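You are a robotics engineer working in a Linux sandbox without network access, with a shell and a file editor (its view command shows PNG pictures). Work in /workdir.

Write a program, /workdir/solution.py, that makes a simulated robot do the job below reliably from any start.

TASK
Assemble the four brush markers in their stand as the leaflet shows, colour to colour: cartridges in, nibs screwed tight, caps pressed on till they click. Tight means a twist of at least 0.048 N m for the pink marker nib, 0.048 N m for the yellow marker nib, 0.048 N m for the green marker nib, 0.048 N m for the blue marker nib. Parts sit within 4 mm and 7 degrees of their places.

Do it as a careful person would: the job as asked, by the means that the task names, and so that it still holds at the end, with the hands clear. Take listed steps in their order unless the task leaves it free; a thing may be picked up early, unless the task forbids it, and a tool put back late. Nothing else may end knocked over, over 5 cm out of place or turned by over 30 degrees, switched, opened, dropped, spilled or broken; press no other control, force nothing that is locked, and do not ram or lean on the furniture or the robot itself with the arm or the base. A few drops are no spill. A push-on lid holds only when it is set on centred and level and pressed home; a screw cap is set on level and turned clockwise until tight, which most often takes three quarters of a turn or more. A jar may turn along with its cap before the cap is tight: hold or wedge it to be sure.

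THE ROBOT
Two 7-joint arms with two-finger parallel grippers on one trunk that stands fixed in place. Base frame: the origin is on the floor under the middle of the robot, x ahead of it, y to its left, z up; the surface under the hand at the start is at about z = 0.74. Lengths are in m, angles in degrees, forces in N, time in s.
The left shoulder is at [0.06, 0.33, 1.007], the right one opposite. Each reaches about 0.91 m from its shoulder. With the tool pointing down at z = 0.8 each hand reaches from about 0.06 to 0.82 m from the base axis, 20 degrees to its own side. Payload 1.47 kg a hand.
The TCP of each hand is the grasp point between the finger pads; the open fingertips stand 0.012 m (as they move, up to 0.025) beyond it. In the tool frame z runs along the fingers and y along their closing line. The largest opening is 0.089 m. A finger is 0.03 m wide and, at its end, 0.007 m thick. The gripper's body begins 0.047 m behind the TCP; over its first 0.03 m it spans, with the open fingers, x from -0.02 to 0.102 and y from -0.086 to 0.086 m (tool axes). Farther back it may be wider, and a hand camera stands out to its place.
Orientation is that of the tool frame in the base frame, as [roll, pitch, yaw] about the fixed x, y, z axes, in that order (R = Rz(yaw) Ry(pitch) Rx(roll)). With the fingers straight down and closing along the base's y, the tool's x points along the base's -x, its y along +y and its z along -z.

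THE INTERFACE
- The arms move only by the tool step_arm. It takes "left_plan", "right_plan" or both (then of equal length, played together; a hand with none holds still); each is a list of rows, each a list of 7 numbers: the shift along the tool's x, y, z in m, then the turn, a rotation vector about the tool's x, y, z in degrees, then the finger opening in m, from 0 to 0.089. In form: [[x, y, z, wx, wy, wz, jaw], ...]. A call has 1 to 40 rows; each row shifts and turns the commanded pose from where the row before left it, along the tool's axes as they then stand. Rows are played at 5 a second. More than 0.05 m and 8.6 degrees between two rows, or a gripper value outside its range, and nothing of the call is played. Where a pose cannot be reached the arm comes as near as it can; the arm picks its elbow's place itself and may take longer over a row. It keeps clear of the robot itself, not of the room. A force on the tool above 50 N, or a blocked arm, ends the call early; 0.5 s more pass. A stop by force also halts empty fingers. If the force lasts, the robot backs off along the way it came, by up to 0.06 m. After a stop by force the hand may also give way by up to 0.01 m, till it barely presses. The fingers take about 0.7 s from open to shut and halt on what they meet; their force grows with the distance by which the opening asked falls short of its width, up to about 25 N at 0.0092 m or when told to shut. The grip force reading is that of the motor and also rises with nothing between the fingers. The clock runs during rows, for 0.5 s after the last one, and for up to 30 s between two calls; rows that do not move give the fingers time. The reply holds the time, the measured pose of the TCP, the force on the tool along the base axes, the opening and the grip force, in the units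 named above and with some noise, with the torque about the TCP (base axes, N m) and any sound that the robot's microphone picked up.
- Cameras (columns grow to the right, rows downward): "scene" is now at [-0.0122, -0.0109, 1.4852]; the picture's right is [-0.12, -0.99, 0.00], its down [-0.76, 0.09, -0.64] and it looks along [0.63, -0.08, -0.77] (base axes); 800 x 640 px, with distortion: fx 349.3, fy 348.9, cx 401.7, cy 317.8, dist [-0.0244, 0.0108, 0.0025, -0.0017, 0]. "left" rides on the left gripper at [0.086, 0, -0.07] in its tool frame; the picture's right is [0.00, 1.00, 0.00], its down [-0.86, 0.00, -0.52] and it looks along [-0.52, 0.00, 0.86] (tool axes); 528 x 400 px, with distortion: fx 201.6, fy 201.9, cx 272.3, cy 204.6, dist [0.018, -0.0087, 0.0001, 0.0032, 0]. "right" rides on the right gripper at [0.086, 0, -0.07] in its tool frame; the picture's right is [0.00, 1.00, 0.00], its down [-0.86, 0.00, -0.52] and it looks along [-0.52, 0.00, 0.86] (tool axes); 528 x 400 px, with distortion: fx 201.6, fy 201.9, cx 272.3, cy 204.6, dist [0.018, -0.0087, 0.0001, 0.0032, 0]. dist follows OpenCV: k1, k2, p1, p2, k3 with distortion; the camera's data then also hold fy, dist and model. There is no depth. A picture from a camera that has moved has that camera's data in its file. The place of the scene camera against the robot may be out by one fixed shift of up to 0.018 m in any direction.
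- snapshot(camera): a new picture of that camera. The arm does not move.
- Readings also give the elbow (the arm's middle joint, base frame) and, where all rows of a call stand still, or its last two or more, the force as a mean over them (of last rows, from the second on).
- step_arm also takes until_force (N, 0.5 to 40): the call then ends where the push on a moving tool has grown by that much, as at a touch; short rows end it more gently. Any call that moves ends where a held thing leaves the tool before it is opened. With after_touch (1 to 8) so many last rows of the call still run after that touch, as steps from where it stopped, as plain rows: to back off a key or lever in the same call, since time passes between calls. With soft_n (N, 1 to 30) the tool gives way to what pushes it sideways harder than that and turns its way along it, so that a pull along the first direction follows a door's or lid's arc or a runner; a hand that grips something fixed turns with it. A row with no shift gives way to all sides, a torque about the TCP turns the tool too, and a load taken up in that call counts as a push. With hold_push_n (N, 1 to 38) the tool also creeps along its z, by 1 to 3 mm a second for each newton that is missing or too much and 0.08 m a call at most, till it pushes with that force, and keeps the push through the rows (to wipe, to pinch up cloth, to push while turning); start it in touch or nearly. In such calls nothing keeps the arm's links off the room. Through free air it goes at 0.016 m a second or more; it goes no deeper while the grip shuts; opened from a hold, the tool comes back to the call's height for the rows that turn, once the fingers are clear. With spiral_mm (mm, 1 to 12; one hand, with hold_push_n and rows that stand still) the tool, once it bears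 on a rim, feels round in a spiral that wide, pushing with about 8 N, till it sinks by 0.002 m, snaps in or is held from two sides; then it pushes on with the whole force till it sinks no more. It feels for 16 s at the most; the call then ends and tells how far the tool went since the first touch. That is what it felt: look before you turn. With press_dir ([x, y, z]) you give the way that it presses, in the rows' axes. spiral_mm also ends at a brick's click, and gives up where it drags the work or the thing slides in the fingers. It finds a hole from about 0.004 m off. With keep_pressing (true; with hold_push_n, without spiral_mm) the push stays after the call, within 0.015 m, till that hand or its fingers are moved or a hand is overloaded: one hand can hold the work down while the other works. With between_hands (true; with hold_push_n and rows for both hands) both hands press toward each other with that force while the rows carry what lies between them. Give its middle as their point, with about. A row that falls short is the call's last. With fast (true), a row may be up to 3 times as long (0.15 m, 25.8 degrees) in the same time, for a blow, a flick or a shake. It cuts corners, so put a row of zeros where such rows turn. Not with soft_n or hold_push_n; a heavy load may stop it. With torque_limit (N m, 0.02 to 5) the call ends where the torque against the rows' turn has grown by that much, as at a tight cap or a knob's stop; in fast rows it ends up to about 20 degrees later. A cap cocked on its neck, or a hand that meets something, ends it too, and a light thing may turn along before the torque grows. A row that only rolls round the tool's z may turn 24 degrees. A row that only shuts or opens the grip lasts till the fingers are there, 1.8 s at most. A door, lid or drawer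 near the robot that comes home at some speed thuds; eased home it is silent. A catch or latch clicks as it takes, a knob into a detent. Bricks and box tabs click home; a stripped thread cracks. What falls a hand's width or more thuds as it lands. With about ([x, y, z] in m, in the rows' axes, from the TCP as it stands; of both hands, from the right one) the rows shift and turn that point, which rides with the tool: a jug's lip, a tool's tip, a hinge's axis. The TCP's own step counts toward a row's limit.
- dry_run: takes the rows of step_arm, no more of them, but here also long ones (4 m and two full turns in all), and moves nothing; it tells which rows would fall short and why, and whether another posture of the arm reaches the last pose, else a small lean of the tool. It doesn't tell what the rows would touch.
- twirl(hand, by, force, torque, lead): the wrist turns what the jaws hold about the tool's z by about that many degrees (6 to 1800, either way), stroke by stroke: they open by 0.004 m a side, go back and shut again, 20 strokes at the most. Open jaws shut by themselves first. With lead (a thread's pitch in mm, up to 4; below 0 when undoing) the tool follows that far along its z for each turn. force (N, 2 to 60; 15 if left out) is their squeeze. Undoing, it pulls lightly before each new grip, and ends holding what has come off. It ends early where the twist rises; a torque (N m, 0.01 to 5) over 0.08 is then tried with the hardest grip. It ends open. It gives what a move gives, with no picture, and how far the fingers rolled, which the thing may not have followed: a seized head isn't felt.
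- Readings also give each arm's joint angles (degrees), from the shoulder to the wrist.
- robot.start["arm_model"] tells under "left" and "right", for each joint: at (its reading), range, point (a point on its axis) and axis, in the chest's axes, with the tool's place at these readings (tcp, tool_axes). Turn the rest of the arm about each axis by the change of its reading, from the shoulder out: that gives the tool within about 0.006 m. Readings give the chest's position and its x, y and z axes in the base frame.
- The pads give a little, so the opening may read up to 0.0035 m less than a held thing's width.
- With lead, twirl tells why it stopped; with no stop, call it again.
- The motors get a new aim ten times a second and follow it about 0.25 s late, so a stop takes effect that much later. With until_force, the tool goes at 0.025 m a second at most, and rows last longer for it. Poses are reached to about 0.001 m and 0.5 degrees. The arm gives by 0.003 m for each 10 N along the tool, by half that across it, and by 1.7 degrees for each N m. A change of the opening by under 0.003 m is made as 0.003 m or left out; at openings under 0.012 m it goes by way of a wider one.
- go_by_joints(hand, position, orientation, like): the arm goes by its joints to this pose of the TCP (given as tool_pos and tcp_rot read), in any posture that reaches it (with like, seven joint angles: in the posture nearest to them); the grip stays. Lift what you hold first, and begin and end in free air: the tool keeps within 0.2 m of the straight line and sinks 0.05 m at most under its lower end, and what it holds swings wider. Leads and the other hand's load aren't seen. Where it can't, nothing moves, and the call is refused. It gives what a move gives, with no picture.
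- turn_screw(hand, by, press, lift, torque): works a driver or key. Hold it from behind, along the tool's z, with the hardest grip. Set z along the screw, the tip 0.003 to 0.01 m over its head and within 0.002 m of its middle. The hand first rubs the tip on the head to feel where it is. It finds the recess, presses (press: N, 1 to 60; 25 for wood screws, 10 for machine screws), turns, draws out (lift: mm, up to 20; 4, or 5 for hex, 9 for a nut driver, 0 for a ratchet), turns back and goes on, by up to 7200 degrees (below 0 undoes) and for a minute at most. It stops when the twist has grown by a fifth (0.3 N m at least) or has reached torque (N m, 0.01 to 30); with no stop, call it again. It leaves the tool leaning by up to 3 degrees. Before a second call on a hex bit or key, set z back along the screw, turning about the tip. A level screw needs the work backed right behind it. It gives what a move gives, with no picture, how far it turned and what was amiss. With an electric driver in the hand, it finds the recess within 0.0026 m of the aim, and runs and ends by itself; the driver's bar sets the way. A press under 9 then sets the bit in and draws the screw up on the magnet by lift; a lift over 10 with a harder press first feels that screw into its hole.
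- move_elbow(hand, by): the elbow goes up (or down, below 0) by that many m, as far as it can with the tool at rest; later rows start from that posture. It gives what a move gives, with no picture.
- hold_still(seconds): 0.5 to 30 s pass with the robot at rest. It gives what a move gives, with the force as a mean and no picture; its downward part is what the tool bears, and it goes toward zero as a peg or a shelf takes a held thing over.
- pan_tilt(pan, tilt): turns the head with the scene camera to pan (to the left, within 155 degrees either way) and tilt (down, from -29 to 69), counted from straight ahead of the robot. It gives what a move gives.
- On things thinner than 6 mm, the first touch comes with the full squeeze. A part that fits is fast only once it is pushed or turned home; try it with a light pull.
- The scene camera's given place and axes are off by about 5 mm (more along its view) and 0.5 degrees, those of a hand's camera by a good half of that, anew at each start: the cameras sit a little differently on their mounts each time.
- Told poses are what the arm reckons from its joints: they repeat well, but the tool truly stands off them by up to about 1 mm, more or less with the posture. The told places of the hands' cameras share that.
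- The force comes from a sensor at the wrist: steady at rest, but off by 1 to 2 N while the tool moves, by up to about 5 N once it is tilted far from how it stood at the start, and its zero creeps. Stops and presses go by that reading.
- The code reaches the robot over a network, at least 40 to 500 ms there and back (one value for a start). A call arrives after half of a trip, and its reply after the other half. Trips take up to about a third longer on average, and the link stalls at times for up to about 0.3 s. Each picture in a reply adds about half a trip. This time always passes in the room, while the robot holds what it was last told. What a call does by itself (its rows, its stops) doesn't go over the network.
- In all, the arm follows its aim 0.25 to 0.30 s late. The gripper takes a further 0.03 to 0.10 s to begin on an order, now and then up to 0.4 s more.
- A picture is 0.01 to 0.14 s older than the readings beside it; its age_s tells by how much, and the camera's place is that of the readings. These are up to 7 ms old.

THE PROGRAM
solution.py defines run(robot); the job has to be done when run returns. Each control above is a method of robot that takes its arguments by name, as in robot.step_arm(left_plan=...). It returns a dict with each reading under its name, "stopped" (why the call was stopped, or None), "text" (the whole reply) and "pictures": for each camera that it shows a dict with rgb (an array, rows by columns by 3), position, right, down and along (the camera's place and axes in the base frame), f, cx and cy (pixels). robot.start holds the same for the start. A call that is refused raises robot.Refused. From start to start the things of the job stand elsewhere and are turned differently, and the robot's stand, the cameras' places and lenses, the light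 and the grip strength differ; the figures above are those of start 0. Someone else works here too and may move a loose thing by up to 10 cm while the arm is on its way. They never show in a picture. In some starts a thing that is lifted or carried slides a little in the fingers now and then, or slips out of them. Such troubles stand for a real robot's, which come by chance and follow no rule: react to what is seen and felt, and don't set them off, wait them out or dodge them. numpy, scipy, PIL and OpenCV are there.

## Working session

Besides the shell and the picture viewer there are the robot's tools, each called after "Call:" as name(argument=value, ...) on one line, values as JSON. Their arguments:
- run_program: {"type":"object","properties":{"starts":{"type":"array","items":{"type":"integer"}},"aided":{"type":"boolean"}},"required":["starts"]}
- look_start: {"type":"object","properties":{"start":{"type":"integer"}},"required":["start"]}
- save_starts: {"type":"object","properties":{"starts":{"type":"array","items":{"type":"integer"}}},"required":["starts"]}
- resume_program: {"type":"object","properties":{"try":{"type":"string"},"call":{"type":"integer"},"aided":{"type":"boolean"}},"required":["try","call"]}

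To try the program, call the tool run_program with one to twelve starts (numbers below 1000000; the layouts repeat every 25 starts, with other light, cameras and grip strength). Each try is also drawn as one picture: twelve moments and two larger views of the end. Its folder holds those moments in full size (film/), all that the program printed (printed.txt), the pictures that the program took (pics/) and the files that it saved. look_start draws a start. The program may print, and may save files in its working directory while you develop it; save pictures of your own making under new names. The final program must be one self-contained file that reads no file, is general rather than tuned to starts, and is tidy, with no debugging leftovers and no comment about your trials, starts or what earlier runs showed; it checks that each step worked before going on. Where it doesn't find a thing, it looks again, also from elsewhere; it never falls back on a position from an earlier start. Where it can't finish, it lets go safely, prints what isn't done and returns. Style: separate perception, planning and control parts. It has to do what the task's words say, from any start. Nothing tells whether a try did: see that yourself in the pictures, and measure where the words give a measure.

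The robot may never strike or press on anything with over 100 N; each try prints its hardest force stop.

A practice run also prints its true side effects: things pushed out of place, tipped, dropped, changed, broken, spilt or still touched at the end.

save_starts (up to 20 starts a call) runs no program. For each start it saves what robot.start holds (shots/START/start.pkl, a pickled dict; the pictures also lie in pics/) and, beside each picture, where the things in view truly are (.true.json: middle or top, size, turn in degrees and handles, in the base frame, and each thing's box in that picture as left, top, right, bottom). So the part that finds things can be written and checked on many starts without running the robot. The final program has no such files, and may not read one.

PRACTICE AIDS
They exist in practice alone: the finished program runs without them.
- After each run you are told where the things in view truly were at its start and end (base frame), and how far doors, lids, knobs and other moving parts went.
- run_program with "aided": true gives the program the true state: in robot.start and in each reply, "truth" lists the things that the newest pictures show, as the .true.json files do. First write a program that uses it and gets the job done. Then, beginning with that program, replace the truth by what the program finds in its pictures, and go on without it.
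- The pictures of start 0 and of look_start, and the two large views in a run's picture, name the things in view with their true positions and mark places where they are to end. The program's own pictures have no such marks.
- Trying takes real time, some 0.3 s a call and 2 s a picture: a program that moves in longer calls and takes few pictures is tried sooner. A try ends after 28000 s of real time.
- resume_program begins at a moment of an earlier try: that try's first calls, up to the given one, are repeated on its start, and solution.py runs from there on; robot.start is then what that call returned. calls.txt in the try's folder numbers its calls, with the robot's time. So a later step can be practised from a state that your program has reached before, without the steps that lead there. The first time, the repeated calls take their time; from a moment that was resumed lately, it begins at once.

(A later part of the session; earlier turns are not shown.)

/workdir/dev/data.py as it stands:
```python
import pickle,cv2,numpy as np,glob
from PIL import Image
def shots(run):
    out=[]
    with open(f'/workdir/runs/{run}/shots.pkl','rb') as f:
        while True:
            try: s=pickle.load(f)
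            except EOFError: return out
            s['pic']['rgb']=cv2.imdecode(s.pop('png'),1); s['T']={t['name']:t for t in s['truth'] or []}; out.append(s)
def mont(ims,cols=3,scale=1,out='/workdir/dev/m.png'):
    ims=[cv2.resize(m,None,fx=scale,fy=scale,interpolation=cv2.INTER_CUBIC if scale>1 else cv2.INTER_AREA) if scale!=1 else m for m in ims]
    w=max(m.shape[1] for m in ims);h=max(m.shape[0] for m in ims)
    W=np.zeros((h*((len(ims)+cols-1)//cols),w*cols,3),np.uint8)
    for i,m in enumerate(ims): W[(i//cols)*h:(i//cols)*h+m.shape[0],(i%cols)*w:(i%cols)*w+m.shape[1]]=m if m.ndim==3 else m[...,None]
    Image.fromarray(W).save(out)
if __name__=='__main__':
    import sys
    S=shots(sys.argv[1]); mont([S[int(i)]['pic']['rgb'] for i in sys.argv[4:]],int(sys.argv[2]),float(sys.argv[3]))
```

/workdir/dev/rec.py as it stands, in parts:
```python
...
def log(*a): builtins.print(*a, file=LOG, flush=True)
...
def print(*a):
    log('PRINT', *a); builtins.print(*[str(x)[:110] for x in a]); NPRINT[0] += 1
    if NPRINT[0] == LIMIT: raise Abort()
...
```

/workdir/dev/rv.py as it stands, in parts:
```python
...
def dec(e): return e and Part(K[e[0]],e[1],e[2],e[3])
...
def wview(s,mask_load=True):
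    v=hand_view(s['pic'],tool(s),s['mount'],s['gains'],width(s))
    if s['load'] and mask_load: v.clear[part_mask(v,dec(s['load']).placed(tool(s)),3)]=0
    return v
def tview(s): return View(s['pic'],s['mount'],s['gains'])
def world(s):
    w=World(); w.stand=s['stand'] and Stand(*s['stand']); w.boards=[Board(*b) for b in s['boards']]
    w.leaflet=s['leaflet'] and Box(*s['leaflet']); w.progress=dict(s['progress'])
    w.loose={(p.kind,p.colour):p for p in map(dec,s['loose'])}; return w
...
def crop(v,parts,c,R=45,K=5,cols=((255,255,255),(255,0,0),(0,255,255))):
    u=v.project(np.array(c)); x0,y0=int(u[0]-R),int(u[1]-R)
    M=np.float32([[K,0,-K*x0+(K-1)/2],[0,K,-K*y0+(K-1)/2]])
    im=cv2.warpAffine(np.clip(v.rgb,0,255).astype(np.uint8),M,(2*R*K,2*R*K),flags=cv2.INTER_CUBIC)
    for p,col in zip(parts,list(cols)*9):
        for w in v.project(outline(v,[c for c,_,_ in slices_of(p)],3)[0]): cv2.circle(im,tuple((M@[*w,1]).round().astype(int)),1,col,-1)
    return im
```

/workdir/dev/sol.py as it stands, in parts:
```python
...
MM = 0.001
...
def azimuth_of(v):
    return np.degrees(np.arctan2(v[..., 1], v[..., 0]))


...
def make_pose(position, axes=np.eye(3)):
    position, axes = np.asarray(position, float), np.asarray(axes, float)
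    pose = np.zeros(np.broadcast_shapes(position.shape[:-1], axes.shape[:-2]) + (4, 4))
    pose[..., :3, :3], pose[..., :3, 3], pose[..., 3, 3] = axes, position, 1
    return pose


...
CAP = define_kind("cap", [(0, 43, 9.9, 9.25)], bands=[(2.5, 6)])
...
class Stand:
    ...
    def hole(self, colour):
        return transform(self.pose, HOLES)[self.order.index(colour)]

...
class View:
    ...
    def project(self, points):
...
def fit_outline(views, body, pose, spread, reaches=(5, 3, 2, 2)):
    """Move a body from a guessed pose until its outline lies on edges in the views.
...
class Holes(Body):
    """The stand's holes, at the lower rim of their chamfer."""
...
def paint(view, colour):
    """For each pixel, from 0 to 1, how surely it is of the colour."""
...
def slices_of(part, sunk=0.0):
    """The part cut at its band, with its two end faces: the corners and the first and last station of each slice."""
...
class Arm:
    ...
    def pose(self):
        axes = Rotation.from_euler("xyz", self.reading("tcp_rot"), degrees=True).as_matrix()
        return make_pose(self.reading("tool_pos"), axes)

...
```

```bash
cd /workdir && awk '/^> screw/{n++} n==1' runs/022_start24/log.txt | cut -c1-200 | sed -n '1,200p' | awk '/^> tighten/{exit} {print}' | tail -32; awk '/^> press /{n++} n==1' runs/022_start24/log.txt | cut -c1-220 | head -8;  grep -n -B12 "^> press " runs/022_start24/log.txt | head -14 | cut -c1-220
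```

```text
  #694  864.6 st r n5 [610.2 -14.9 858.7] q [  24   38    8   82   -6   61 -105] F [0.1, 0.2, -0.9] T [-0.02, 0.01, 0.01] w 0.0283   
  #695  865.6 st r n1 [611.  -15.6 859.5] q [  24   38    8   81   -6   61 -105] F [-0.4, 0.3, -0.8] T [-0.02, 0.05, 0.02] w 0.0193   
  #696  868.6 st r n12t [610.9 -15.8 859.1] q [ 37  38 -10  81   7  61 -16] F [0.1, -0.6, 1.9] T [0.02, 0.05, 0.02] w 0.0193   
  #697  869.6 st r n1 [610.7 -16.  858.6] q [ 37  38 -10  81   7  61 -16] F [-0.1, -0.2, -1.4] T [0.02, -0.02, -0.01] w 0.0283   
  #698  871.2 st r n5 [610.3 -16.  858.6] q [  23   38    9   82   -7   61 -105] F [0.0, -0.4, -1.0] T [0.05, -0.01, 0.01] w 0.0283   
  #699  872.2 st r n1 [610.4 -16.  858.6] q [  23   38    9   82   -7   61 -105] F [0.3, 0.1, -1.1] T [0.01, 0.01, 0.02] w 0.0196   
  #700  875.2 st r n12t [610.9 -16.  858.2] q [ 36  38  -8  81   6  61 -16] F [-0.1, 0.1, -1.0] T [-0.02, -0.01, 0.0] w 0.0196   
  #701  876.2 st r n1 [611.  -15.9 858.3] q [ 36  38  -8  81   6  61 -16] F [-0.2, 0.1, -1.2] T [-0.01, -0.03, 0.0] w 0.0283   
  #702  877.9 st r n5 [610.1 -16.4 857.4] q [  23   38    9   82   -6   60 -105] F [-0.3, -0.2, -1.2] T [0.03, -0.06, 0.0] w 0.0283   
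  #703  879.1 st r n1 [610.4 -16.2 857.6] q [  23   38    9   82   -6   60 -105] F [-0.4, 0.5, -0.9] T [0.02, -0.05, 0.0] w 0.0196   
  #704  882.1 st r n12t [610.7 -15.4 857.3] q [ 37  38  -9  82   6  60 -16] F [-0.1, -0.4, -1.2] T [0.07, -0.03, -0.01] w 0.0196   
  #705  883.1 st r n1 [611.  -15.5 858.5] q [ 36  39  -9  81   7  62 -16] F [-0.3, -0.2, -1.1] T [0.04, -0.05, 0.0] w 0.0283   
  #706  884.7 st r n5 [610.  -15.9 856.9] q [  24   38    8   82   -6   60 -105] F [-0.5, 0.2, -1.0] T [-0.01, -0.07, 0.0] w 0.0283   
  #707  885.7 st r n1 [610.3 -16.  857. ] q [  24   38    8   82   -6   60 -105] F [0.2, 0.5, -1.1] T [-0.02, -0.08, 0.0] w 0.0196   
  #708  890.7 st r n20t [610.7 -16.1 856.7] q [ 36  38  -8  82   6  61 -16] F [-0.7, 0.9, -1.0] T [0.03, -0.08, 0.01] w 0.0196   
  #709  891.7 st r n1 [610.7 -16.1 856.7] q [ 36  38  -8  82   6  61 -16] F [-0.1, -0.2, -1.0] T [0.04, -0.04, 0.0] w 0.0283   
  #710  893.3 st r n5 [610.5 -16.1 857.1] q [  24   38    8   81   -6   61 -105] F [-0.4, -0.1, -1.0] T [0.0, -0.06, 0.01] w 0.0283   
  #711  894.3 st r n1 [610.5 -16.1 857.5] q [  24   38    8   81   -6   61 -105] F [0.0, 0.5, 0.3] T [-0.07, -0.01, 0.01] w 0.0193   
  #712  895.8 st r n20t [610.5 -16.1 857.5] q [ 25  38   7  81  -5  61 -94] F [-0.4, 0.4, 0.0] T [0.0, -0.07, -0.06] w 0.0193  stopped in row 3 (right hand): the torque grew by the amount asked; the c
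  #713  896.6 st r n1 [610.5 -16.2 857.5] q [ 25  38   6  81  -5  61 -93] F [0.0, 0.1, -0.8] T [0.04, -0.06, 0.09] w 0.0193   
  #714  897.4 st r n1 [610.5 -16.2 857.5] q [ 25  38   6  81  -4  61 -91] F [0.0, 0.3, -0.8] T [-0.02, -0.04, 0.08] w 0.0193   
  #715  898.2 st r n1 [610.5 -16.1 857.5] q [ 26  38   6  81  -4  61 -89] F [-0.3, -0.4, -0.8] T [0.05, -0.06, 0.09] w 0.0193   
  #716  899.0 st r n1 [610.5 -16.1 857.5] q [ 26  38   5  81  -4  61 -87] F [-0.3, -0.1, -0.7] T [-0.01, -0.06, 0.08] w 0.0193   
  #717  899.8 st r n1 [610.5 -16.1 857.4] q [ 26  38   5  81  -4  61 -85] F [-0.3, -0.3, -0.8] T [0.04, -0.04, 0.08] w 0.0193   
  #718  900.6 st r n1 [610.6 -16.1 857.4] q [ 26  38   5  81  -4  61 -84] F [-0.1, -0.4, -1.0] T [0.06, -0.06, 0.27] w 0.0193   
  #719  901.6 st r n1 [610.6 -16.1 857.5] q [ 26  38   5  82  -4  61 -83] F [-0.1, -0.3, -0.6] T [0.04, -0.02, 0.0] w 0.0283   
  #720  903.0 st r n4 [610.6 -15.9 937.2] q [ 26  34   6  74  -3  72 -83] F [0.1, -0.2, -1.1] T [0.02, 0.02, 0.0] w 0.0283   
  #721  904.0 st l n1 [594.7 -19.  799.1] q [  41   48   11  108 -119   79  155] F [0.1, -0.1, 1.4] T [-0.05, 0.19, 0.02] w 0.0283   
  #722  906.1 go r n0 [ 597.1 -249.8 1029.5] q [ 17   9  -6  97  -6  70 -56] F [-0.3, 0.2, -1.0] T [-0.05, -0.06, 0.01] w 0.0283 dq 3  
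  #723  908.3 go r n0 [ 479.8 -439.4 1064.9] q [  3 -16 -12 119 -11  69 -29] F [0.0, 0.1, -0.8] T [-0.03, -0.01, 0.0] w 0.0283 dq 1  
  #724  909.7 go r n0 [ 330.2 -518.8 1029.8] q [ -9 -41 -22 142 -14  67  -2] F [0.4, 0.1, -0.8] T [-0.03, 0.03, -0.01] w 0.0283 dq 1  
  #725  911.5 st l n6 [595.1 -18.4 923.7] q [  39   30   13  115 -115   73  144] F [0.0, 0.0, 1.6] T [-0.07, 0.23, 0.01] w 0.0283   
> press  right pink 0 [10, 14]
  #1021 1362.2 st r n13f [592.7 -11.6 892.3] q [ 50  55   4  99  67 -74 -25] F [-0.1, -0.5, 1.7] T [-0.07, 0.02, -0.07] w 0.0193  stopped in row 10 (right hand): TOUCH;e row's heard: snap
  #1022 1363.2 st r n1 [592.4 -11.6 891.8] q [ 50  55   4  99  68 -74 -26] F [0.1, 0.1, 0.0] T [0.03, 0.05, -0.06] w 0.0283   
  #1023 1364.5 st r n3 [592.1 -12.1 948.2] q [ 50  47   5 102  70 -72 -31] F [-0.2, 0.1, -0.1] T [0.03, 0.05, -0.06] w 0.0283   
> add_part  cap set on yellow
> look_for  cap yellow [ 578.  -432.1  758.6] False 0
  #1024 1365.8 st r n1 [592.2 -12.3 948.6] q [ 50  47   5 102  70 -72 -31] F [0.1, 0.2, 0.0] T [0.03, 0.07, -0.07] w 0.0885   
  #1025 1367.3 go r n0 [614.2 -93.6 993.5] q [ 41  24   0 128  52 -55 -21] F [0.2, 0.1, -0.2] T [0.03, 0.03, -0.05] w 0.0885 dq 0  
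1221-= load err(tool) [-2.  -0.8 -0. ] tilt 0 true 0
1222-= measure_aim [611.1 -15.3 862.2] 0.0s
1223-  #1012 1351.1 st r n4 [592.7 -11.8 948.9] q [ 50  47   5 102  70 -72 -31] F [0.0, 0.3, -0.2] T [0.01, 0.06, -0.08] w 0.0193   
1224-  #1013 1352.3 st r n3f [592.5 -12.1 933.9] q [ 50  49   5 101  69 -73 -30] F [-0.2, 0.1, 0.0] T [0.03, 0.06, -0.05] w 0.0193   
1225-  #1014 1353.3 st r n2 [592.4 -12.2 934.1] q [ 50  49   5 101  69 -73 -30] F [-0.2, 0.1, -0.1] T [0.03, 0.05, -0.05] w 0.0193   
1226-   shot 130 right take_aim
1227-= load err(tool) [-0.9 -0.5  0.1] tilt 0 true 1
1228-  #1016 1354.5 st r n2f [592.3 -11.8 928.3] q [ 50  50   5 101  69 -73 -29] F [0.0, 0.2, -0.2] T [0.02, 0.05, -0.07] w 0.0193   
1229-  #1017 1356.1 st r n5f [592.3 -12.2 906.4] q [ 50  53   5 100  68 -74 -27] F [0.2, -0.1, -0.2] T [0.02, 0.05, -0.01] w 0.0193   
1230-  #1018 1356.9 st r n1f [592.5 -12.  904.5] q [ 50  53   4 100  68 -74 -27] F [-0.2, 0.4, -0.2] T [0.01, 0.05, -0.09] w 0.0193   
1231-  #1019 1358.5 st r n5f [592.3 -11.6 893.4] q [ 50  55   4 100  67 -75 -25] F [-0.2, -0.5, 1.1] T [0.01, 0.03, 0.01] w 0.0193  stopped in row 5 (right hand): TOUCH;e row's  
1232-  #1020 1359.7 st r n5f [592.7 -11.8 893.6] q [ 50  55   4 100  67 -74 -25] F [0.0, 0.3, 0.3] T [0.02, 0.05, -0.08] w 0.0193  stopped in row 3 (right hand): TOUCH;e row's  
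1233:> press  right pink 0 [10, 14]
--
```

```bash
cd /workdir && for r in runs/022_*; do echo $r; grep -c "= load err" $r/log.txt; grep "= load err" $r/log.txt | python3 -c "
import sys,re
for i,l in enumerate(sys.stdin):
    v=[float(x) for x in re.search(r'\[(.*)\]',l).group(1).split()]
    t=l.split(']')[1].split()
    if max(map(abs,v))>2.0 or (t[3]!='None' and abs(float(t[1])-float(t[3]))>4 and abs(180-float(t[1])-float(t[3]))>4): print('  ',i,l.strip())
"; done
```

```text
runs/022_start1
61
   38 = load err(tool) [ 0.8 -0.  -3.7] tilt 88 true 96
   39 = load err(tool) [-0.2 -0.5 -5.1] tilt 0 true 8
   40 = load err(tool) [-0.4  0.6 -5. ] tilt 0 true 8
   43 = load err(tool) [1.4 0.1 0.3] tilt 0 true 6
   44 = load err(tool) [0.8 0.2 0. ] tilt 0 true 5
   55 = load err(tool) [-2.2  0.1 -1.2] tilt 0 true 0
   56 = load err(tool) [-2.2 -0.4 -1.4] tilt 0 true 0
   59 = load err(tool) [-2.2 -0.5 -1. ] tilt 0 true 0
   60 = load err(tool) [-2.2 -0.6 -1.3] tilt 0 true 0
runs/022_start12
62
   34 = load err(tool) [-2.2  1.5  0.2] tilt 89 true 90
   42 = load err(tool) [-2.8 -0.3  0.3] tilt 90 true 90
   43 = load err(tool) [-2.7 -0.5  0.2] tilt 90 true 90
   46 = load err(tool) [-3.2  0.2  0.5] tilt 90 true 90
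   47 = load err(tool) [-2.9  0.9  1.1] tilt 90 true 90
   51 = load err(tool) [-2.2 -2.2 -0.1] tilt 90 true 91
   54 = load err(tool) [-3.1  1.4  0.5] tilt 90 true 90
   55 = load err(tool) [-3.4  1.7  0.9] tilt 90 true 90
   58 = load err(tool) [-2.3 -1.5  0.4] tilt 90 true 90
   59 = load err(tool) [-2.4 -1.4 -0.2] tilt 90 true 90
   60 = load err(tool) [-2.3 -1.2  0.5] tilt 0 true 0
   61 = load err(tool) [-2.1 -1.9  0.7] tilt 0 true 0
runs/022_start14
62
   17 = load err(tool) [2.4 0.1 0.6] tilt 1 true 0
   19 = load err(tool) [2.7 0.  0.9] tilt 0 true 0
   28 = load err(tool) [-2.5  0.8 -0.2] tilt 0 true 0
   29 = load err(tool) [-2.2  0.4 -0.5] tilt 0 true 0
   30 = load err(tool) [-2.9  0.9 -0.4] tilt 0 true 0
   31 = load err(tool) [-3.2 -0.  -0.1] tilt 0 true 0
runs/022_start23
60
runs/022_start24
60
   18 = load err(tool) [ 2.8 -0.1  0.3] tilt 0 true 1
runs/022_start8
64
   14 = load err(tool) [ 2.3  0.  -0.5] tilt 0 true 0
   29 = load err(tool) [2.4 0.4 0.1] tilt 0 true 0
   30 = load err(tool) [ 2.1 -0.4  0.1] tilt 0 true 0
   31 = load err(tool) [ 2.4 -0.4 -0.9] tilt 0 true 0
   38 = load err(tool) [-0.3  0.3 -0.5] tilt 0 true 6
   39 = load err(tool) [-0.3  0.9 -0.4] tilt 0 true 6
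   50 = load err(tool) [-2.6  0.4  0.7] tilt 0 true 1
   51 = load err(tool) [-2.1  0.6  0.9] tilt 0 true 1
   52 = load err(tool) [-2.5 -0.2  0.5] tilt 90 true 90
   53 = load err(tool) [-2.7 -0.5  1. ] tilt 90 true 90
   54 = load err(tool) [-2.6 -0.6  0.6] tilt 0 true 0
   55 = load err(tool) [-2.1 -0.2  0.4] tilt 0 true 0
   58 = load err(tool) [0.3 0.3 1.7] tilt 0 true 5
   59 = load err(tool) [ 0.3 -0.2  1.7] tilt 0 true 5
```

```bash
cd /workdir && n=$(grep -n "= load err(tool) \[ 0.8 -0.  -3.7\]" runs/022_start1/log.txt | cut -d: -f1); sed -n "$((n-20)),$((n+42))p" runs/022_start1/log.txt | cut -c1-190 | sed 's/q \[[^]]*\]//'
```

```text
  #506  739.4 st r n1 [ 523.9 -479.9  835.4]  F [-0.4, 0.3, -0.7] T [-0.06, -0.1, 0.0] w 0.0337   
  #507  741.0 go r n0 [ 578.8 -456.9  841.8]  F [-0.9, 0.8, -0.8] T [-0.13, -0.16, 0.0] w 0.0337 dq 1  
  #508  742.6 go r n0 [ 612.1 -453.5  848.6]  F [-0.2, 0.1, -0.9] T [-0.08, -0.04, 0.02] w 0.0337 dq 2  
  #509  745.5 st r n10f [ 611.7 -453.8  799.5]  F [-0.3, 0.5, -0.6] T [-0.09, -0.06, 0.01] w 0.0337   
  #510  746.7 st r n2 [ 611.4 -453.8  799.8]  F [-0.6, 0.1, -1.0] T [-0.04, -0.09, 0.02] w 0.0337   
   shot 92 right pick
= measure_again <yellow nib [ 620.4 -439.7  759.6] tilt 88.3 az 58 err [0.4 1.3 0.6]> 0.0s
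  #512  748.3 st r n2f [ 612.5 -452.8  793.9]  F [-0.8, 0.4, -1.1] T [-0.07, -0.12, 0.02] w 0.0337   
  #513  749.5 st r n2f [ 612.5 -452.4  786.7]  F [-0.6, 0.1, -0.8] T [-0.04, -0.09, 0.02] w 0.0337   
  #514  750.8 st r n2f [ 611.8 -453.4  778.1]  F [-0.6, 0.2, -0.7] T [-0.05, -0.09, 0.02] w 0.0337   
  #515  752.0 st r n2 [ 611.9 -453.2  778.1]  F [-0.7, 0.3, -0.8] T [-0.06, -0.11, 0.02] w 0.0337   
  #516  753.4 st r n1 [ 611.8 -453.2  778.1]  F [-0.7, 0.4, -0.7] T [-0.07, -0.11, 0.02] w 0.0192   
  #517  754.6 st r n2 [ 611.8 -453.2  778.1]  F [-0.7, 0.3, -0.7] T [-0.06, -0.12, 0.02] w 0.0192   
  #518  755.8 st r n2 [ 611.8 -453.2  778.1]  F [-0.7, 0.4, -0.9] T [-0.08, -0.11, 0.02] w 0.0192   
   shot 93 right pick
= load err(tool) [ 1.2 -0.5 -0.8] tilt 88 true 90
  #520  757.6 st r n3 [ 611.4 -453.2  797.5]  F [-0.5, 0.7, -1.1] T [-0.12, -0.07, 0.01] w 0.0192   
  #521  759.0 st r n3 [ 611.9 -453.1  848.4]  F [-0.9, 0.1, -1.2] T [-0.04, -0.13, 0.01] w 0.0192   
  #522  760.2 st r n2 [ 612.1 -452.5  848.1]  F [-0.7, 0.2, -1.1] T [-0.04, -0.1, 0.01] w 0.0192   
   shot 94 right pick
= load err(tool) [ 0.8 -0.  -3.7] tilt 88 true 96
> take_aim  right nib set on
  #524  762.3 go r n0 [ 627.2 -377.3  860.3]  F [-0.5, 0.5, -0.8] T [-0.11, -0.08, 0.04] w 0.0192 dq 3  
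  #525  764.0 go r n0 [ 641.2 -301.8  883.2]  F [-0.6, 0.6, -0.6] T [-0.13, -0.08, 0.04] w 0.0192 dq 3  
  #526  765.5 go r n0 [ 650.9 -216.5  918.1]  F [-0.7, 0.6, -0.8] T [-0.13, -0.12, 0.05] w 0.0192 dq 0  
  #527  767.3 go r n0 [ 679.7 -161.1  920.2]  F [-0.4, 0.3, -1.3] T [-0.15, -0.14, 0.02] w 0.0192 dq 0  
  #528  768.9 go r n0 [696.1 -81.2 924.5]  F [-0.9, 0.2, -0.9] T [-0.08, -0.16, 0.07] w 0.0192 dq 1  
  #529  770.6 go r n0 [688.6  20.6 928.7]  F [-0.5, 0.4, -1.1] T [-0.06, -0.17, -0.02] w 0.0192 dq 1  
  #530  772.4 st r n4 [629.7 114.9 928.5]  F [-0.1, 0.0, -1.1] T [-0.06, -0.15, 0.02] w 0.0192   
  #531  773.6 st r n2 [629.2 115.4 928.6]  F [-0.5, 0.4, -1.1] T [-0.06, -0.17, 0.0] w 0.0192   
   shot 95 right take_aim
  #533  776.1 st r n5 [581.6 -14.7 928.2]  F [-0.4, 0.5, -0.8] T [-0.05, -0.12, -0.03] w 0.0192   
  #534  777.3 st r n2 [581.6 -14.3 928.1]  F [-0.4, 0.5, -0.9] T [-0.06, -0.13, -0.04] w 0.0192   
   shot 96 right take_aim
= load err(tool) [-0.2 -0.5 -5.1] tilt 0 true 8
= measure_aim [703.8  14.2 837.9] 0.0s
  #536  779.4 st r n4 [685.4  20.6 928.6]  F [-1.1, 1.1, -0.6] T [-0.05, -0.12, -0.07] w 0.0192   
  #537  782.6 st r n12f [686.4  20.7 871.5]  F [-0.8, 0.9, -0.9] T [-0.06, -0.14, -0.06] w 0.0192   
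  #538  783.8 st r n2 [686.3  20.7 871.9]  F [-0.8, 0.9, -0.8] T [-0.05, -0.13, -0.08] w 0.0192   
   shot 97 right take_aim
= load err(tool) [-0.4  0.6 -5. ] tilt 0 true 8
  #540  785.5 st r n2f [685.4  20.3 866.2]  F [-0.7, 0.7, -1.2] T [-0.08, -0.19, -0.03] w 0.0192   
  #541  786.7 st r n2f [686.5  20.7 857.4]  F [-0.4, 0.6, -1.1] T [-0.07, -0.16, -0.05] w 0.0192   
  #542  787.9 st r n1f [686.3  20.8 853.6]  F [-0.5, 0.4, -0.7] T [-0.04, -0.11, -0.01] w 0.0192   
  #543  789.5 st r n4f [688.4  19.3 846.6]  F [1.8, 0.1, -1.4] T [-0.09, -0.39, 0.01] w 0.0192  stopped in row 4 (right hand): TOUCH;e row's  
  #544  791.3 st r n5f [688.1  19.3 846.7]  F [2.2, 1.4, -1.4] T [-0.01, -0.42, -0.01] w 0.0192  stopped in row 5 (right hand): TOUCH;e row's  
  #545  792.5 st r n1 [686.   20.5 846.4]  F [-0.8, 0.4, -0.8] T [-0.05, -0.13, 0.01] w 0.0285   
  #546  794.1 st r n4 [685.8  20.3 928.9]  F [-0.5, 0.6, -0.9] T [-0.06, -0.14, -0.06] w 0.0285   
> add_part  nib set on green
> look_for  nib green [ 700.  -320.3  759.1] False 0
  #547  795.8 st r n1 [685.7  20.3 929.2]  F [-0.6, 0.7, -0.8] T [-0.06, -0.14, -0.04] w 0.0884   
  #548  797.4 go r n0 [661.4 -90.3 943. ]  F [-0.2, 0.4, -0.8] T [-0.1, -0.11, -0.02] w 0.0884 dq 3  
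  #549  799.0 go r n0 [ 608.7 -146.3  965.4]  F [-0.6, 0.5, -0.9] T [-0.13, -0.15, -0.01] w 0.0884 dq 4  
  #550  800.7 go r n0 [ 625.2 -281.8  844.9]  F [-1.2, 0.6, -0.7] T [-0.06, -0.22, 0.0] w 0.0884 dq 1  
  #551  802.0 st r n2 [ 625.  -281.6  844.2]  F [-0.9, 0.4, -0.8] T [-0.07, -0.18, -0.01] w 0.0884   
   shot 98 right look_for
  #553  804.0 st r n3 [ 626.4 -361.1  844.1]  F [-0.8, 1.1, -0.9] T [-0.13, -0.16, -0.04] w 0.0884   
  #554  805.2 st r n2 [ 626.4 -361.4  844. ]  F [-0.7, 0.6, -0.9] T [-0.08, -0.15, -0.02] w 0.0884   
   shot 99 right look_for
= note_parts [<pink cap [ 754.5 -368.   770.5] tilt 0.0 az -73 err [-1.5  0.   0.5]>, <yellow cap [ 753.5 -274.1  759.3] tilt 89.0 az 162 err [-1.5 -0.1  0.3]>, <green cap [ 696.1 -388.1  75
= fetching <reach cost 2.1 tilt 8 xaz -54 jaw 34  th 82 contact 26 foot [-12.   0.  21.]> 0.5s
> pick  right <green nib [ 699.9 -320.3  758.9] tilt 89.6 az -54 err [-1.1 -0.3 -0.1]>
  #556  812.7 st r n1 [ 626.3 -361.4  844. ]  F [-0.6, 0.5, -0.8] T [-0.07, -0.14, -0.02] w 0.0333   
```

```bash
cd /workdir && f() { sed 's/q \[[^]]*\]//; s/T \[[^]]*\]//' | cut -c1-${1:-170}; }; grep -B9 "PRINT Looking" runs/022_start1/log.txt | grep -v "#" | f; grep "measure_stand" runs/022_start1/log.txt | head -4 | f; echo; grep -B11 "PRINT Setback" runs/022_start8/log.txt | f 200; grep -A40 "PRINT Setback at 'cap set on', blue" runs/022_start8/log.txt | grep "note_parts\|look_for" | f 400
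```

```text
   shot 10 left take_aim
   shot 11 left take_aim
= load err(tool) [0.6 0.  0.2] tilt 0 true 0
= measure_aim None 0.0s
PRINT Looking again, as the place for the pink barrel is not as expected.
= measure_stand <stand [691.75 -17.99 777.98] -98.7 [0.693, -0.017, 0.759]> 0.1s
= measure_stand <stand [693.02 -16.68 777.98] -98.5 [0.693, -0.017, 0.759]> 0.0s
= measure_stand <stand [690.98 -17.03 777.99] -98.6 [0.693, -0.017, 0.759]> 0.0s
= measure_stand <stand [694.27 -17.53 777.99] -98.5 [0.693, -0.017, 0.759]> 0.0s

  #1027 1764.0 go r n0 [ 692.8 -334.5  842.7]  F [1.9, 0.4, -1.4]  w 0.0264 dq 1  
  #1028 1765.9 go r n0 [ 715.7 -319.3  842.5]  F [2.1, 0.7, -1.1]  w 0.0264 dq 0  
  #1029 1767.5 go r n0 [ 728.6 -284.7  848.1]  F [2.1, 0.5, -0.9]  w 0.0264 dq 0  
  #1030 1770.5 st r n10f [ 728.6 -284.9  800.2]  F [2.3, 0.5, -1.0]  w 0.0264   
  #1031 1771.9 st r n2 [ 728.5 -284.9  800.2]  F [2.3, 0.4, -1.3]  w 0.0264   
   shot 131 right pick
= measure_again <yellow cap [ 729.  -283.3  759.3] tilt 88.9 az -90 err [0.  1.7 0.3]> 0.0s
  #1033 1774.1 st r n2f [ 729.6 -283.7  793.6]  F [2.2, 0.5, -1.4]  w 0.0264   
  #1034 1775.4 st r n2f [ 728.7 -284.8  785.1]  F [2.2, 0.3, -1.2]  w 0.0264   
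  #1035 1777.1 st r n2f [ 729.1 -283.9  782.2]  F [2.6, 0.2, -0.2]  w 0.0264  stopped in row 2 (right hand): TOUCH;e row's  
  #1036 1778.9 st r n3f [ 729.5 -283.5  781.7]  F [3.0, 0.1, 0.5]  w 0.0264  stopped in row 3 (right hand): TOUCH;e row's  
PRINT Setback at 'cap set on', yellow: the fingers met something beside the yellow cap.
--
= note_parts [<yellow cap [ 729.1 -284.2  759.3] tilt 88.8 az -91 err [0.1 0.8 0.3]>, <blue cap [ 693.8 -286.7  758.7] tilt 91.2 az -76 err [-1.2  1.3 -0.3]>] 0.6s
= fetching <reach cost 3.3 tilt 9 xaz -76 jaw 27  th 82 contact 28 foot [-20.   0.  22.]> 1.0s
> pick  right <blue cap [ 693.8 -286.7  758.7] tilt 91.2 az -76 err [-1.2  1.3 -0.3]>
  #1114 1905.2 st r n1 [ 618.6 -332.5  843.9]  F [2.2, -0.1, -0.9]  w 0.0269   
  #1115 1906.9 go r n0 [ 659.1 -326.1  851.8]  F [2.2, -0.2, -1.1]  w 0.0269 dq 1  
  #1116 1908.6 go r n0 [ 685.3 -310.   853.7]  F [2.3, -0.1, -1.2]  w 0.0269 dq 1  
  #1117 1910.4 go r n0 [ 694.4 -288.   847.5]  F [2.1, 0.3, -1.0]  w 0.0269 dq 2  
  #1118 1913.3 st r n10f [ 693.7 -288.6  798.1]  F [2.5, 0.0, -1.0]  w 0.0269   
  #1119 1914.7 st r n2 [ 693.7 -288.4  798.6]  F [2.6, 0.2, -0.9]  w 0.0269   
   shot 145 right pick
= measure_again None 0.0s
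PRINT Setback at 'cap set on', blue: the blue cap is no longer where it was.
> look_for  cap yellow [ 722.9 -287.3  761.5]  0
   shot 149 right look_for
   shot 150 right look_for
= note_parts [<yellow cap [ 728.7 -284.   759.6] tilt 88.1 az -91 err [-0.3  1.   0.6]>, <blue cap [ 687.4 -227.1  759.2] tilt 89.2 az -80 err [-0.6  0.9  0.2]>] 1.8s
```

```bash
cd /workdir && tail -15 dev/rv.py; cat > dev/t.py <<'E'
from rv import *
S=shots('022_start1')
ims=[]
for i in (10,11):
    s=S[i]; v=wview(s); W=world(s)
    h=W.stand.hole('pink')
    im=crop(v,[],h,R=70,K=4)
    ims.append(im)
V=[wview(S[i]) for i in (10,11)]
fit=fit_outline(V,Holes([np.zeros(3)]),make_pose(h),[4,4,.3,.01,.01,.01],(6,4,2,2)); print(fit.found,fit.expected,(fit.pose[:3,3]-h)/MM)
S=shots('022_start8')
for i in (131,):
    s=S[i]; v=wview(s); W=world(s)
    ims.append(crop(v,list(W.loose.values()),W.loose[CAP,'yellow'].middle,R=70,K=4))
    print([ (str(p),(p.middle/MM).round(1),azimuth_of(p.axis).round()) for p in W.loose.values()])
cv2.imwrite('/workdir/dev/m.png',np.hstack(ims)[...,::-1])
E
cd dev && python3 t.py
```

```text
    if s['load'] and mask_load: v.clear[part_mask(v,dec(s['load']).placed(tool(s)),3)]=0
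    return v
def tview(s): return View(s['pic'],s['mount'],s['gains'])
def world(s):
    w=World(); w.stand=s['stand'] and Stand(*s['stand']); w.boards=[Board(*b) for b in s['boards']]
    w.leaflet=s['leaflet'] and Box(*s['leaflet']); w.progress=dict(s['progress'])
    w.loose={(p.kind,p.colour):p for p in map(dec,s['loose'])}; return w
def tname(kind,c): return f"{c} {'ink' if kind is CARTRIDGE else 'marker'} {kind.name}"
def crop(v,parts,c,R=45,K=5,cols=((255,255,255),(255,0,0),(0,255,255))):
    u=v.project(np.array(c)); x0,y0=int(u[0]-R),int(u[1]-R)
    M=np.float32([[K,0,-K*x0+(K-1)/2],[0,K,-K*y0+(K-1)/2]])
    im=cv2.warpAffine(np.clip(v.rgb,0,255).astype(np.uint8),M,(2*R*K,2*R*K),flags=cv2.INTER_CUBIC)
    for p,col in zip(parts,list(cols)*9):
        for w in v.project(outline(v,[c for c,_,_ in slices_of(p)],3)[0]): cv2.circle(im,tuple((M@[*w,1]).round().astype(int)),1,col,-1)
    return im
7 100 [-1.4  -3.23  0.  ]
[('green cap', array([ 603.6, -330.9,  759.3]), np.float64(180.0)), ('yellow cap', array([ 728.8, -283.8,  759.3]), np.float64(-91.0)), ('blue cap', array([ 693.6, -286.8,  759.3]), np.float64(-77.0))]
```

View /workdir/dev/m.png

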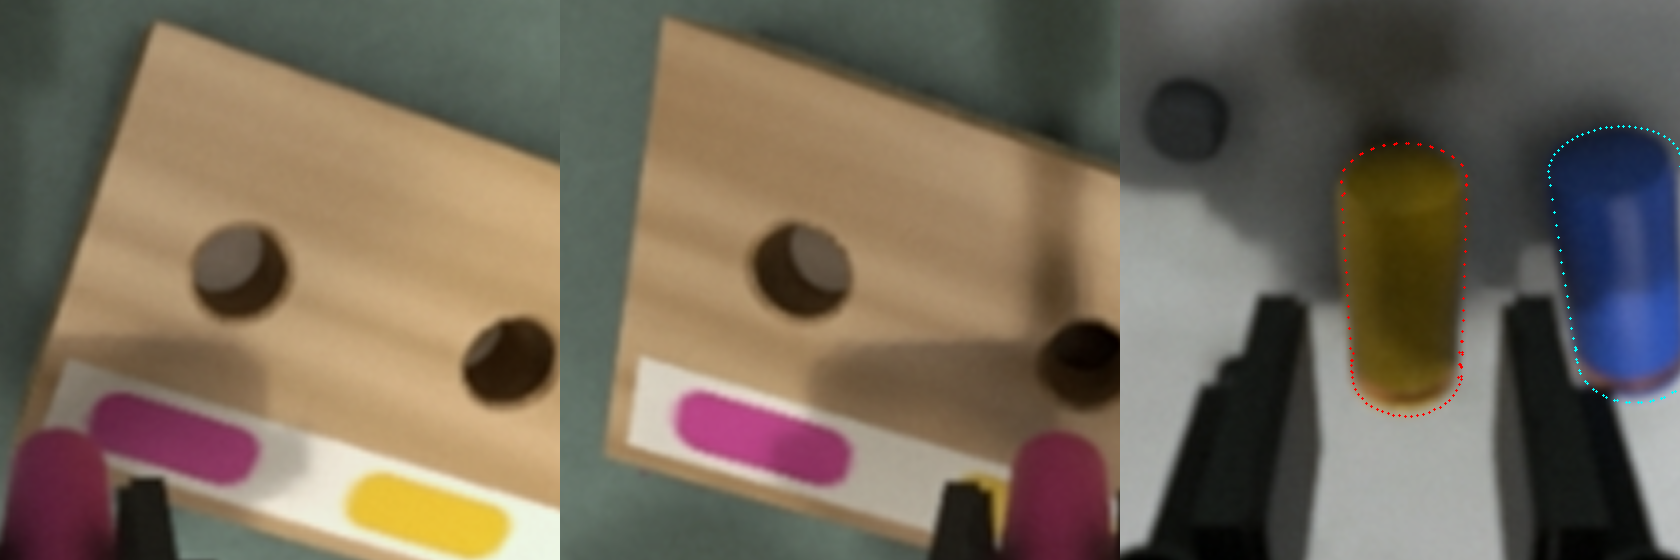

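```bash
cd /workdir && f() { sed 's/T \[[^]]*\]//' | cut -c1-${1:-170}; }; grep -B12 "PRINT Looking" runs/022_start1/log.txt | f;  cat > dev/t.py <<'E'
from rv import *
S=shots('022_start1')
for i in range(1,18):
    s=S[i]
    t=[t for t in s['truth'] if t['name']=='marker stand']
    print(i,s['cam'],s['tag'],t and (t[0]['centre'],t[0].get('yaw',t[0].get('turn'))), s['stand'] and ((s['stand'][0][:3,3]/MM).round(1), azimuth_of(s['stand'][0][:3,0]).round(1)), s['pic'].get('age_s'))
print(t)
E
cd dev && python3 t.py
```

```text
= load err(tool) [ 0.9 -0.8  0.1] tilt 0 true 0
> take_aim  left barrel in the stand
  #55   87.5 go l n0 [685.6 209.8 919.6] q [ 23  30 -13  87   0  56  39] F [0.3, 0.3, 0.2]  w 0.0196 dq 2  
  #56   89.0 go l n0 [712.2  66.8 859.3] q [29 47 -9 68  1 56 33] F [0.0, -0.2, 0.2]  w 0.0196 dq 1  
  #57   91.1 st l n2 [673.8 107.7 859.5] q [29 36 -9 88  0 48 31] F [-0.1, -0.1, 0.2]  w 0.0196   
  #58   93.1 st l n2 [673.9 109.  859.7] q [29 36 -9 88  0 48 31] F [0.0, -0.2, 0.3]  w 0.0196   
   shot 10 left take_aim
  #60   95.1 st l n4 [688.9  17.2 859.8] q [33 47 -8 68  0 57 38] F [0.3, 0.1, 0.7]  w 0.0196   
  #61   96.3 st l n2 [688.6  16.7 858.8] q [33 48 -8 68  0 57 38] F [-0.1, 0.1, 0.2]  w 0.0196   
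   shot 11 left take_aim
= load err(tool) [0.6 0.  0.2] tilt 0 true 0
= measure_aim None 0.0s
PRINT Looking again, as the place for the pink barrel is not as expected.
1 right calibrate ([0.693, -0.017, 0.759], -99.0) (array([716.8, -17.2, 778. ]), np.float64(-99.0)) 0.082
2 right calibrate ([0.693, -0.017, 0.759], -99.0) (array([716.8, -17.2, 778. ]), np.float64(-99.0)) 0.092
3 left calibrate ([0.693, -0.017, 0.759], -99.0) (array([691.7, -18. , 778. ]), np.float64(-98.7)) 0.076
4 left calibrate ([0.693, -0.017, 0.759], -99.0) (array([691.7, -18. , 778. ]), np.float64(-98.7)) 0.063
5 left look_for ([0.693, -0.017, 0.759], -99.0) (array([691.6, -25.4, 778. ]), np.float64(-99.0)) 0.067
6 left look_for ([0.693, -0.017, 0.759], -99.0) (array([691.6, -25.4, 778. ]), np.float64(-99.0)) 0.068
7 left pick ([0.693, -0.017, 0.759], -99.0) (array([691.6, -25.4, 778. ]), np.float64(-99.0)) 0.088
8 left pick ([0.693, -0.017, 0.759], -99.0) (array([691.6, -25.4, 778. ]), np.float64(-99.0)) 0.08
9 left pick ([0.693, -0.017, 0.759], -99.0) (array([691.6, -25.4, 778. ]), np.float64(-99.0)) 0.079
10 left take_aim ([0.693, -0.017, 0.759], -99.0) (array([691.6, -25.4, 778. ]), np.float64(-99.0)) 0.082
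11 left take_aim ([0.693, -0.017, 0.759], -99.0) (array([691.6, -25.4, 778. ]), np.float64(-99.0)) 0.073
12 scene survey ([0.693, -0.017, 0.759], -99.0) (array([691.6, -25.4, 778. ]), np.float64(-99.0)) 0.069
13 right inspect ([0.693, -0.017, 0.759], -99.0) (array([691.6, -25.4, 778. ]), np.float64(-99.0)) 0.089
14 right inspect ([0.693, -0.017, 0.759], -99.0) (array([691.6, -25.4, 778. ]), np.float64(-99.0)) 0.07
15 left take_aim ([0.693, -0.017, 0.759], -99.0) (array([691., -17., 778.]), np.float64(-98.6)) 0.078
16 left take_aim ([0.693, -0.017, 0.759], -99.0) (array([691., -17., 778.]), np.float64(-98.6)) 0.085
17 left take_aim ([0.693, -0.017, 0.759], -99.0) (array([691., -17., 778.]), np.float64(-98.6)) 0.072
[{'name': 'marker stand', 'centre': [0.693, -0.017, 0.759], 'size': [0.26, 0.096, 0.038], 'yaw': -99.0, 'tilt': 0, 'foot_top_z': [0.74, 0.778]}]
```

```bash
cd /workdir && cat > dev/loads.py <<'E'
import sys,re,numpy as np
for r in sys.argv[1:]:
    L=open(f'/workdir/runs/{r}/log.txt').read().split('\n'); picks=[]; reach=''
    for l in L:
        if l.startswith(('= fetching','= clearing')): reach=l
        if l.startswith('> pick'): picks.append([l[8:].split('[')[0],reach,[]])
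        if l.startswith('= load err') and picks:
            v=np.array([float(x) for x in re.search(r'\[(.*)\]',l).group(1).split()]); t=l.split(']')[1].split()
            a,b=float(t[1]),float(t[3]) if t[3]!='None' else np.nan
            picks[-1][2].append((v,min(abs(a-b),abs(180-a-b))))
    for name,reach,E in picks:
        if len(E)>1:
            d=max(np.linalg.norm(e[0]-E[0][0]) for e in E); t=max(e[1] for e in E)
            if d>2.6 or t>3.5: print(r[4:],name,re.search(r'th.*\]',reach).group(0),'|',' '.join(f"{(e[0]-E[0][0])[[0,2]].round().astype(int)}{e[1]:.0f}" for e in E))
E
python3 dev/loads.py $(cd runs; ls -d 01[4-7]_* 022_*)
```

```text
start13 left <green barrel  th 10 contact 37 foot [-8.  0. 59.] | [0 0]0 [ 1 -2]1 [ 0 -2]1 [ 1 -3]0
start13 right <pink nib  th 82 contact 26 foot [-12.   0.  21.] | [0 0]0 [-1  0]0 [0 0]0 [-1  0]0 [-1 -1]5
start19 right <pink nib  th 82 contact 26 foot [-12.   0.  21.] | [0 0]0 [0 0]0 [0 0]0 [0 0]0 [ 0 -2]7
start22 right <pink nib  th 74 contact 26 foot [-12.   0.  22.] | [0 0]3 [0 0]3 [2 1]5 [2 0]5
start1 right <yellow nib  th 82 contact 26 foot [-12.   0.  21.] | [0 0]2 [ 0 -3]4 [-1 -4]8 [-2 -4]8
start1 right <green nib  th 82 contact 26 foot [-12.   0.  21.] | [0 0]0 [0 0]0 [1 0]6 [0 0]5
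start12 right <pink nib  th 82 contact 26 foot [-12.   0.  21.] | [0 0]1 [0 0]1 [2 0]2 [3 0]2
start12 right <green nib  th 88 contact 26 foot [-12.   0.  22.] | [0 0]0 [0 0]0 [4 0]0 [ 3 -1]0
start12 right <blue nib  th 82 contact 26 foot [-12.   0.  21.] | [0 0]0 [0 1]0 [3 0]1 [4 0]1
start12 right <yellow cap  th 82 contact 25 foot [-32.   0.  23.] | [0 0]0 [0 0]0 [2 0]0 [ 2 -1]0
start8 right <pink nib  th 88 contact 26 foot [-12.   0.  22.] | [0 0]1 [1 0]1 [3 0]2 [3 1]2
start8 right <yellow nib  th 74 contact 21 foot [-19.   0.  25.] | [0 0]2 [0 1]2 [0 1]6 [0 1]6
start8 right <yellow cap  th 82 contact 25 foot [-32.   0.  23.] | [0 0]2 [1 0]2 [1 2]5 [1 2]5
```

```bash
cd /workdir && cat > dev/t.py <<'E'
from rv import *
def strip(v,load):
    ends=np.vstack([c for c,_,_ in slices_of(load)]); px=v.project(ends)
    r0,r1=int(px[:,1].min())-25,min(int(px[:,1].max())+25,399); c=int(round(v.project(load.middle)[0]))
    return r0,r1,c
tiles=[]
for r in ('022_start1','022_start14'):
    S=shots(r); groups=[]
    for i,s in enumerate(S):
        if s['load']:
            if s['tag']=='pick' and not S[i-1]['load']: groups.append([])
            groups[-1].append(s)
    row=[]
    for g in groups[0:16:4] if r.endswith('14') else groups[1:16:4]:
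        load=dec(g[0]['load'])
        for s in g[:5]:
            v=tview(s); r0,r1,c=strip(v,load)
            im=np.clip(v.rgb,0,255).astype(np.uint8)[150:400,c-20:c+20].copy()
            p=paint(v,load.colour)[150:400,c-6:c+7].max(axis=1)
            im[:,:4]=(p*255)[:,None,None]
            im[np.clip([r0+25-150,r1-25-150],0,249),4:10]=(255,0,0)
            row.append(im)
    tiles.append(np.hstack(row))
cv2.imwrite('/workdir/dev/m.png',cv2.resize(np.vstack(tiles),None,fx=2,fy=2)[...,::-1])
E
cd dev && python3 t.py
```

```text
Traceback (most recent call last):
  File "/workdir/dev/t.py", line 24, in <module>
    cv2.imwrite('/workdir/dev/m.png',cv2.resize(np.vstack(tiles),None,fx=2,fy=2)[...,::-1])
                                                ~~~~~~~~~^^^^^^^
ValueError: all the input array dimensions except for the concatenation axis must match exactly, but along dimension 1, the array at index 0 has size 800 and the array at index 1 has size 680
```

View /workdir/dev/m.png

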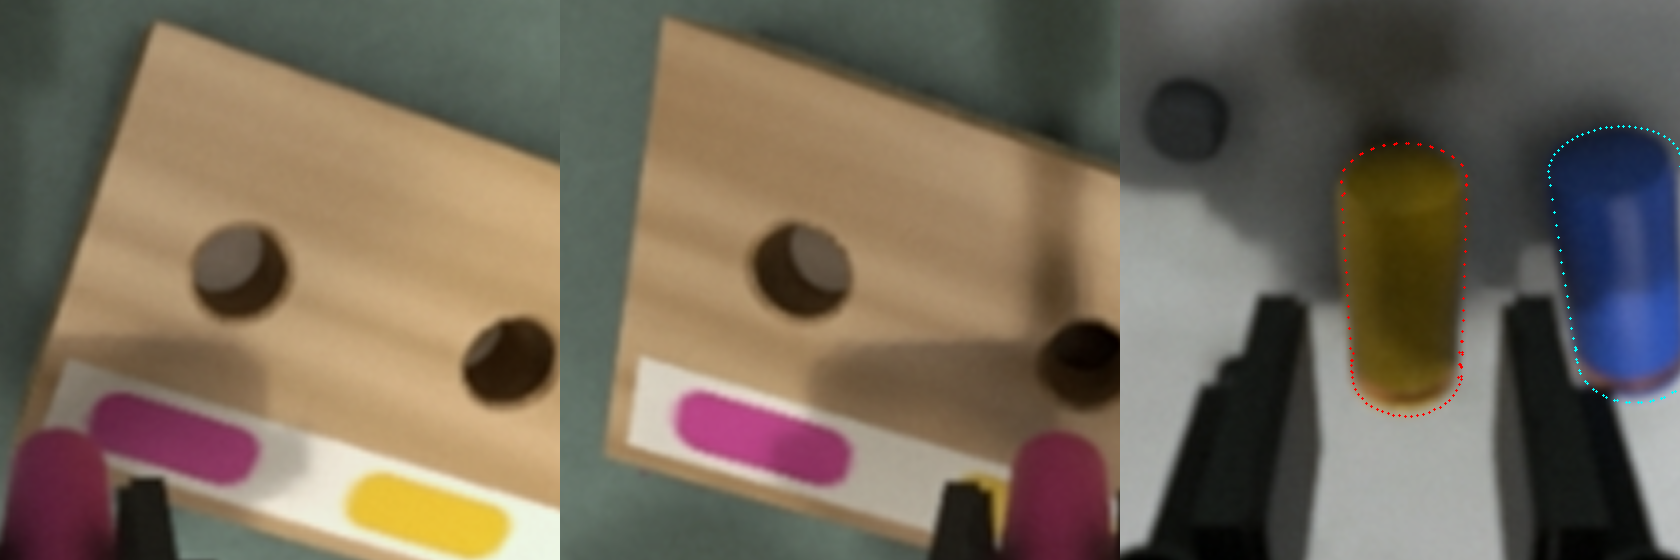

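```bash
cd /workdir/dev && sed -i 's/    tiles.append(np.hstack(row))/    row+=[row[0]*0]*(20-len(row)); tiles.append(np.hstack(row)[20:200])/; s/fx=2,fy=2/fx=1.7,fy=1.7/' t.py && python3 t.py
```

```text
(no output)
```

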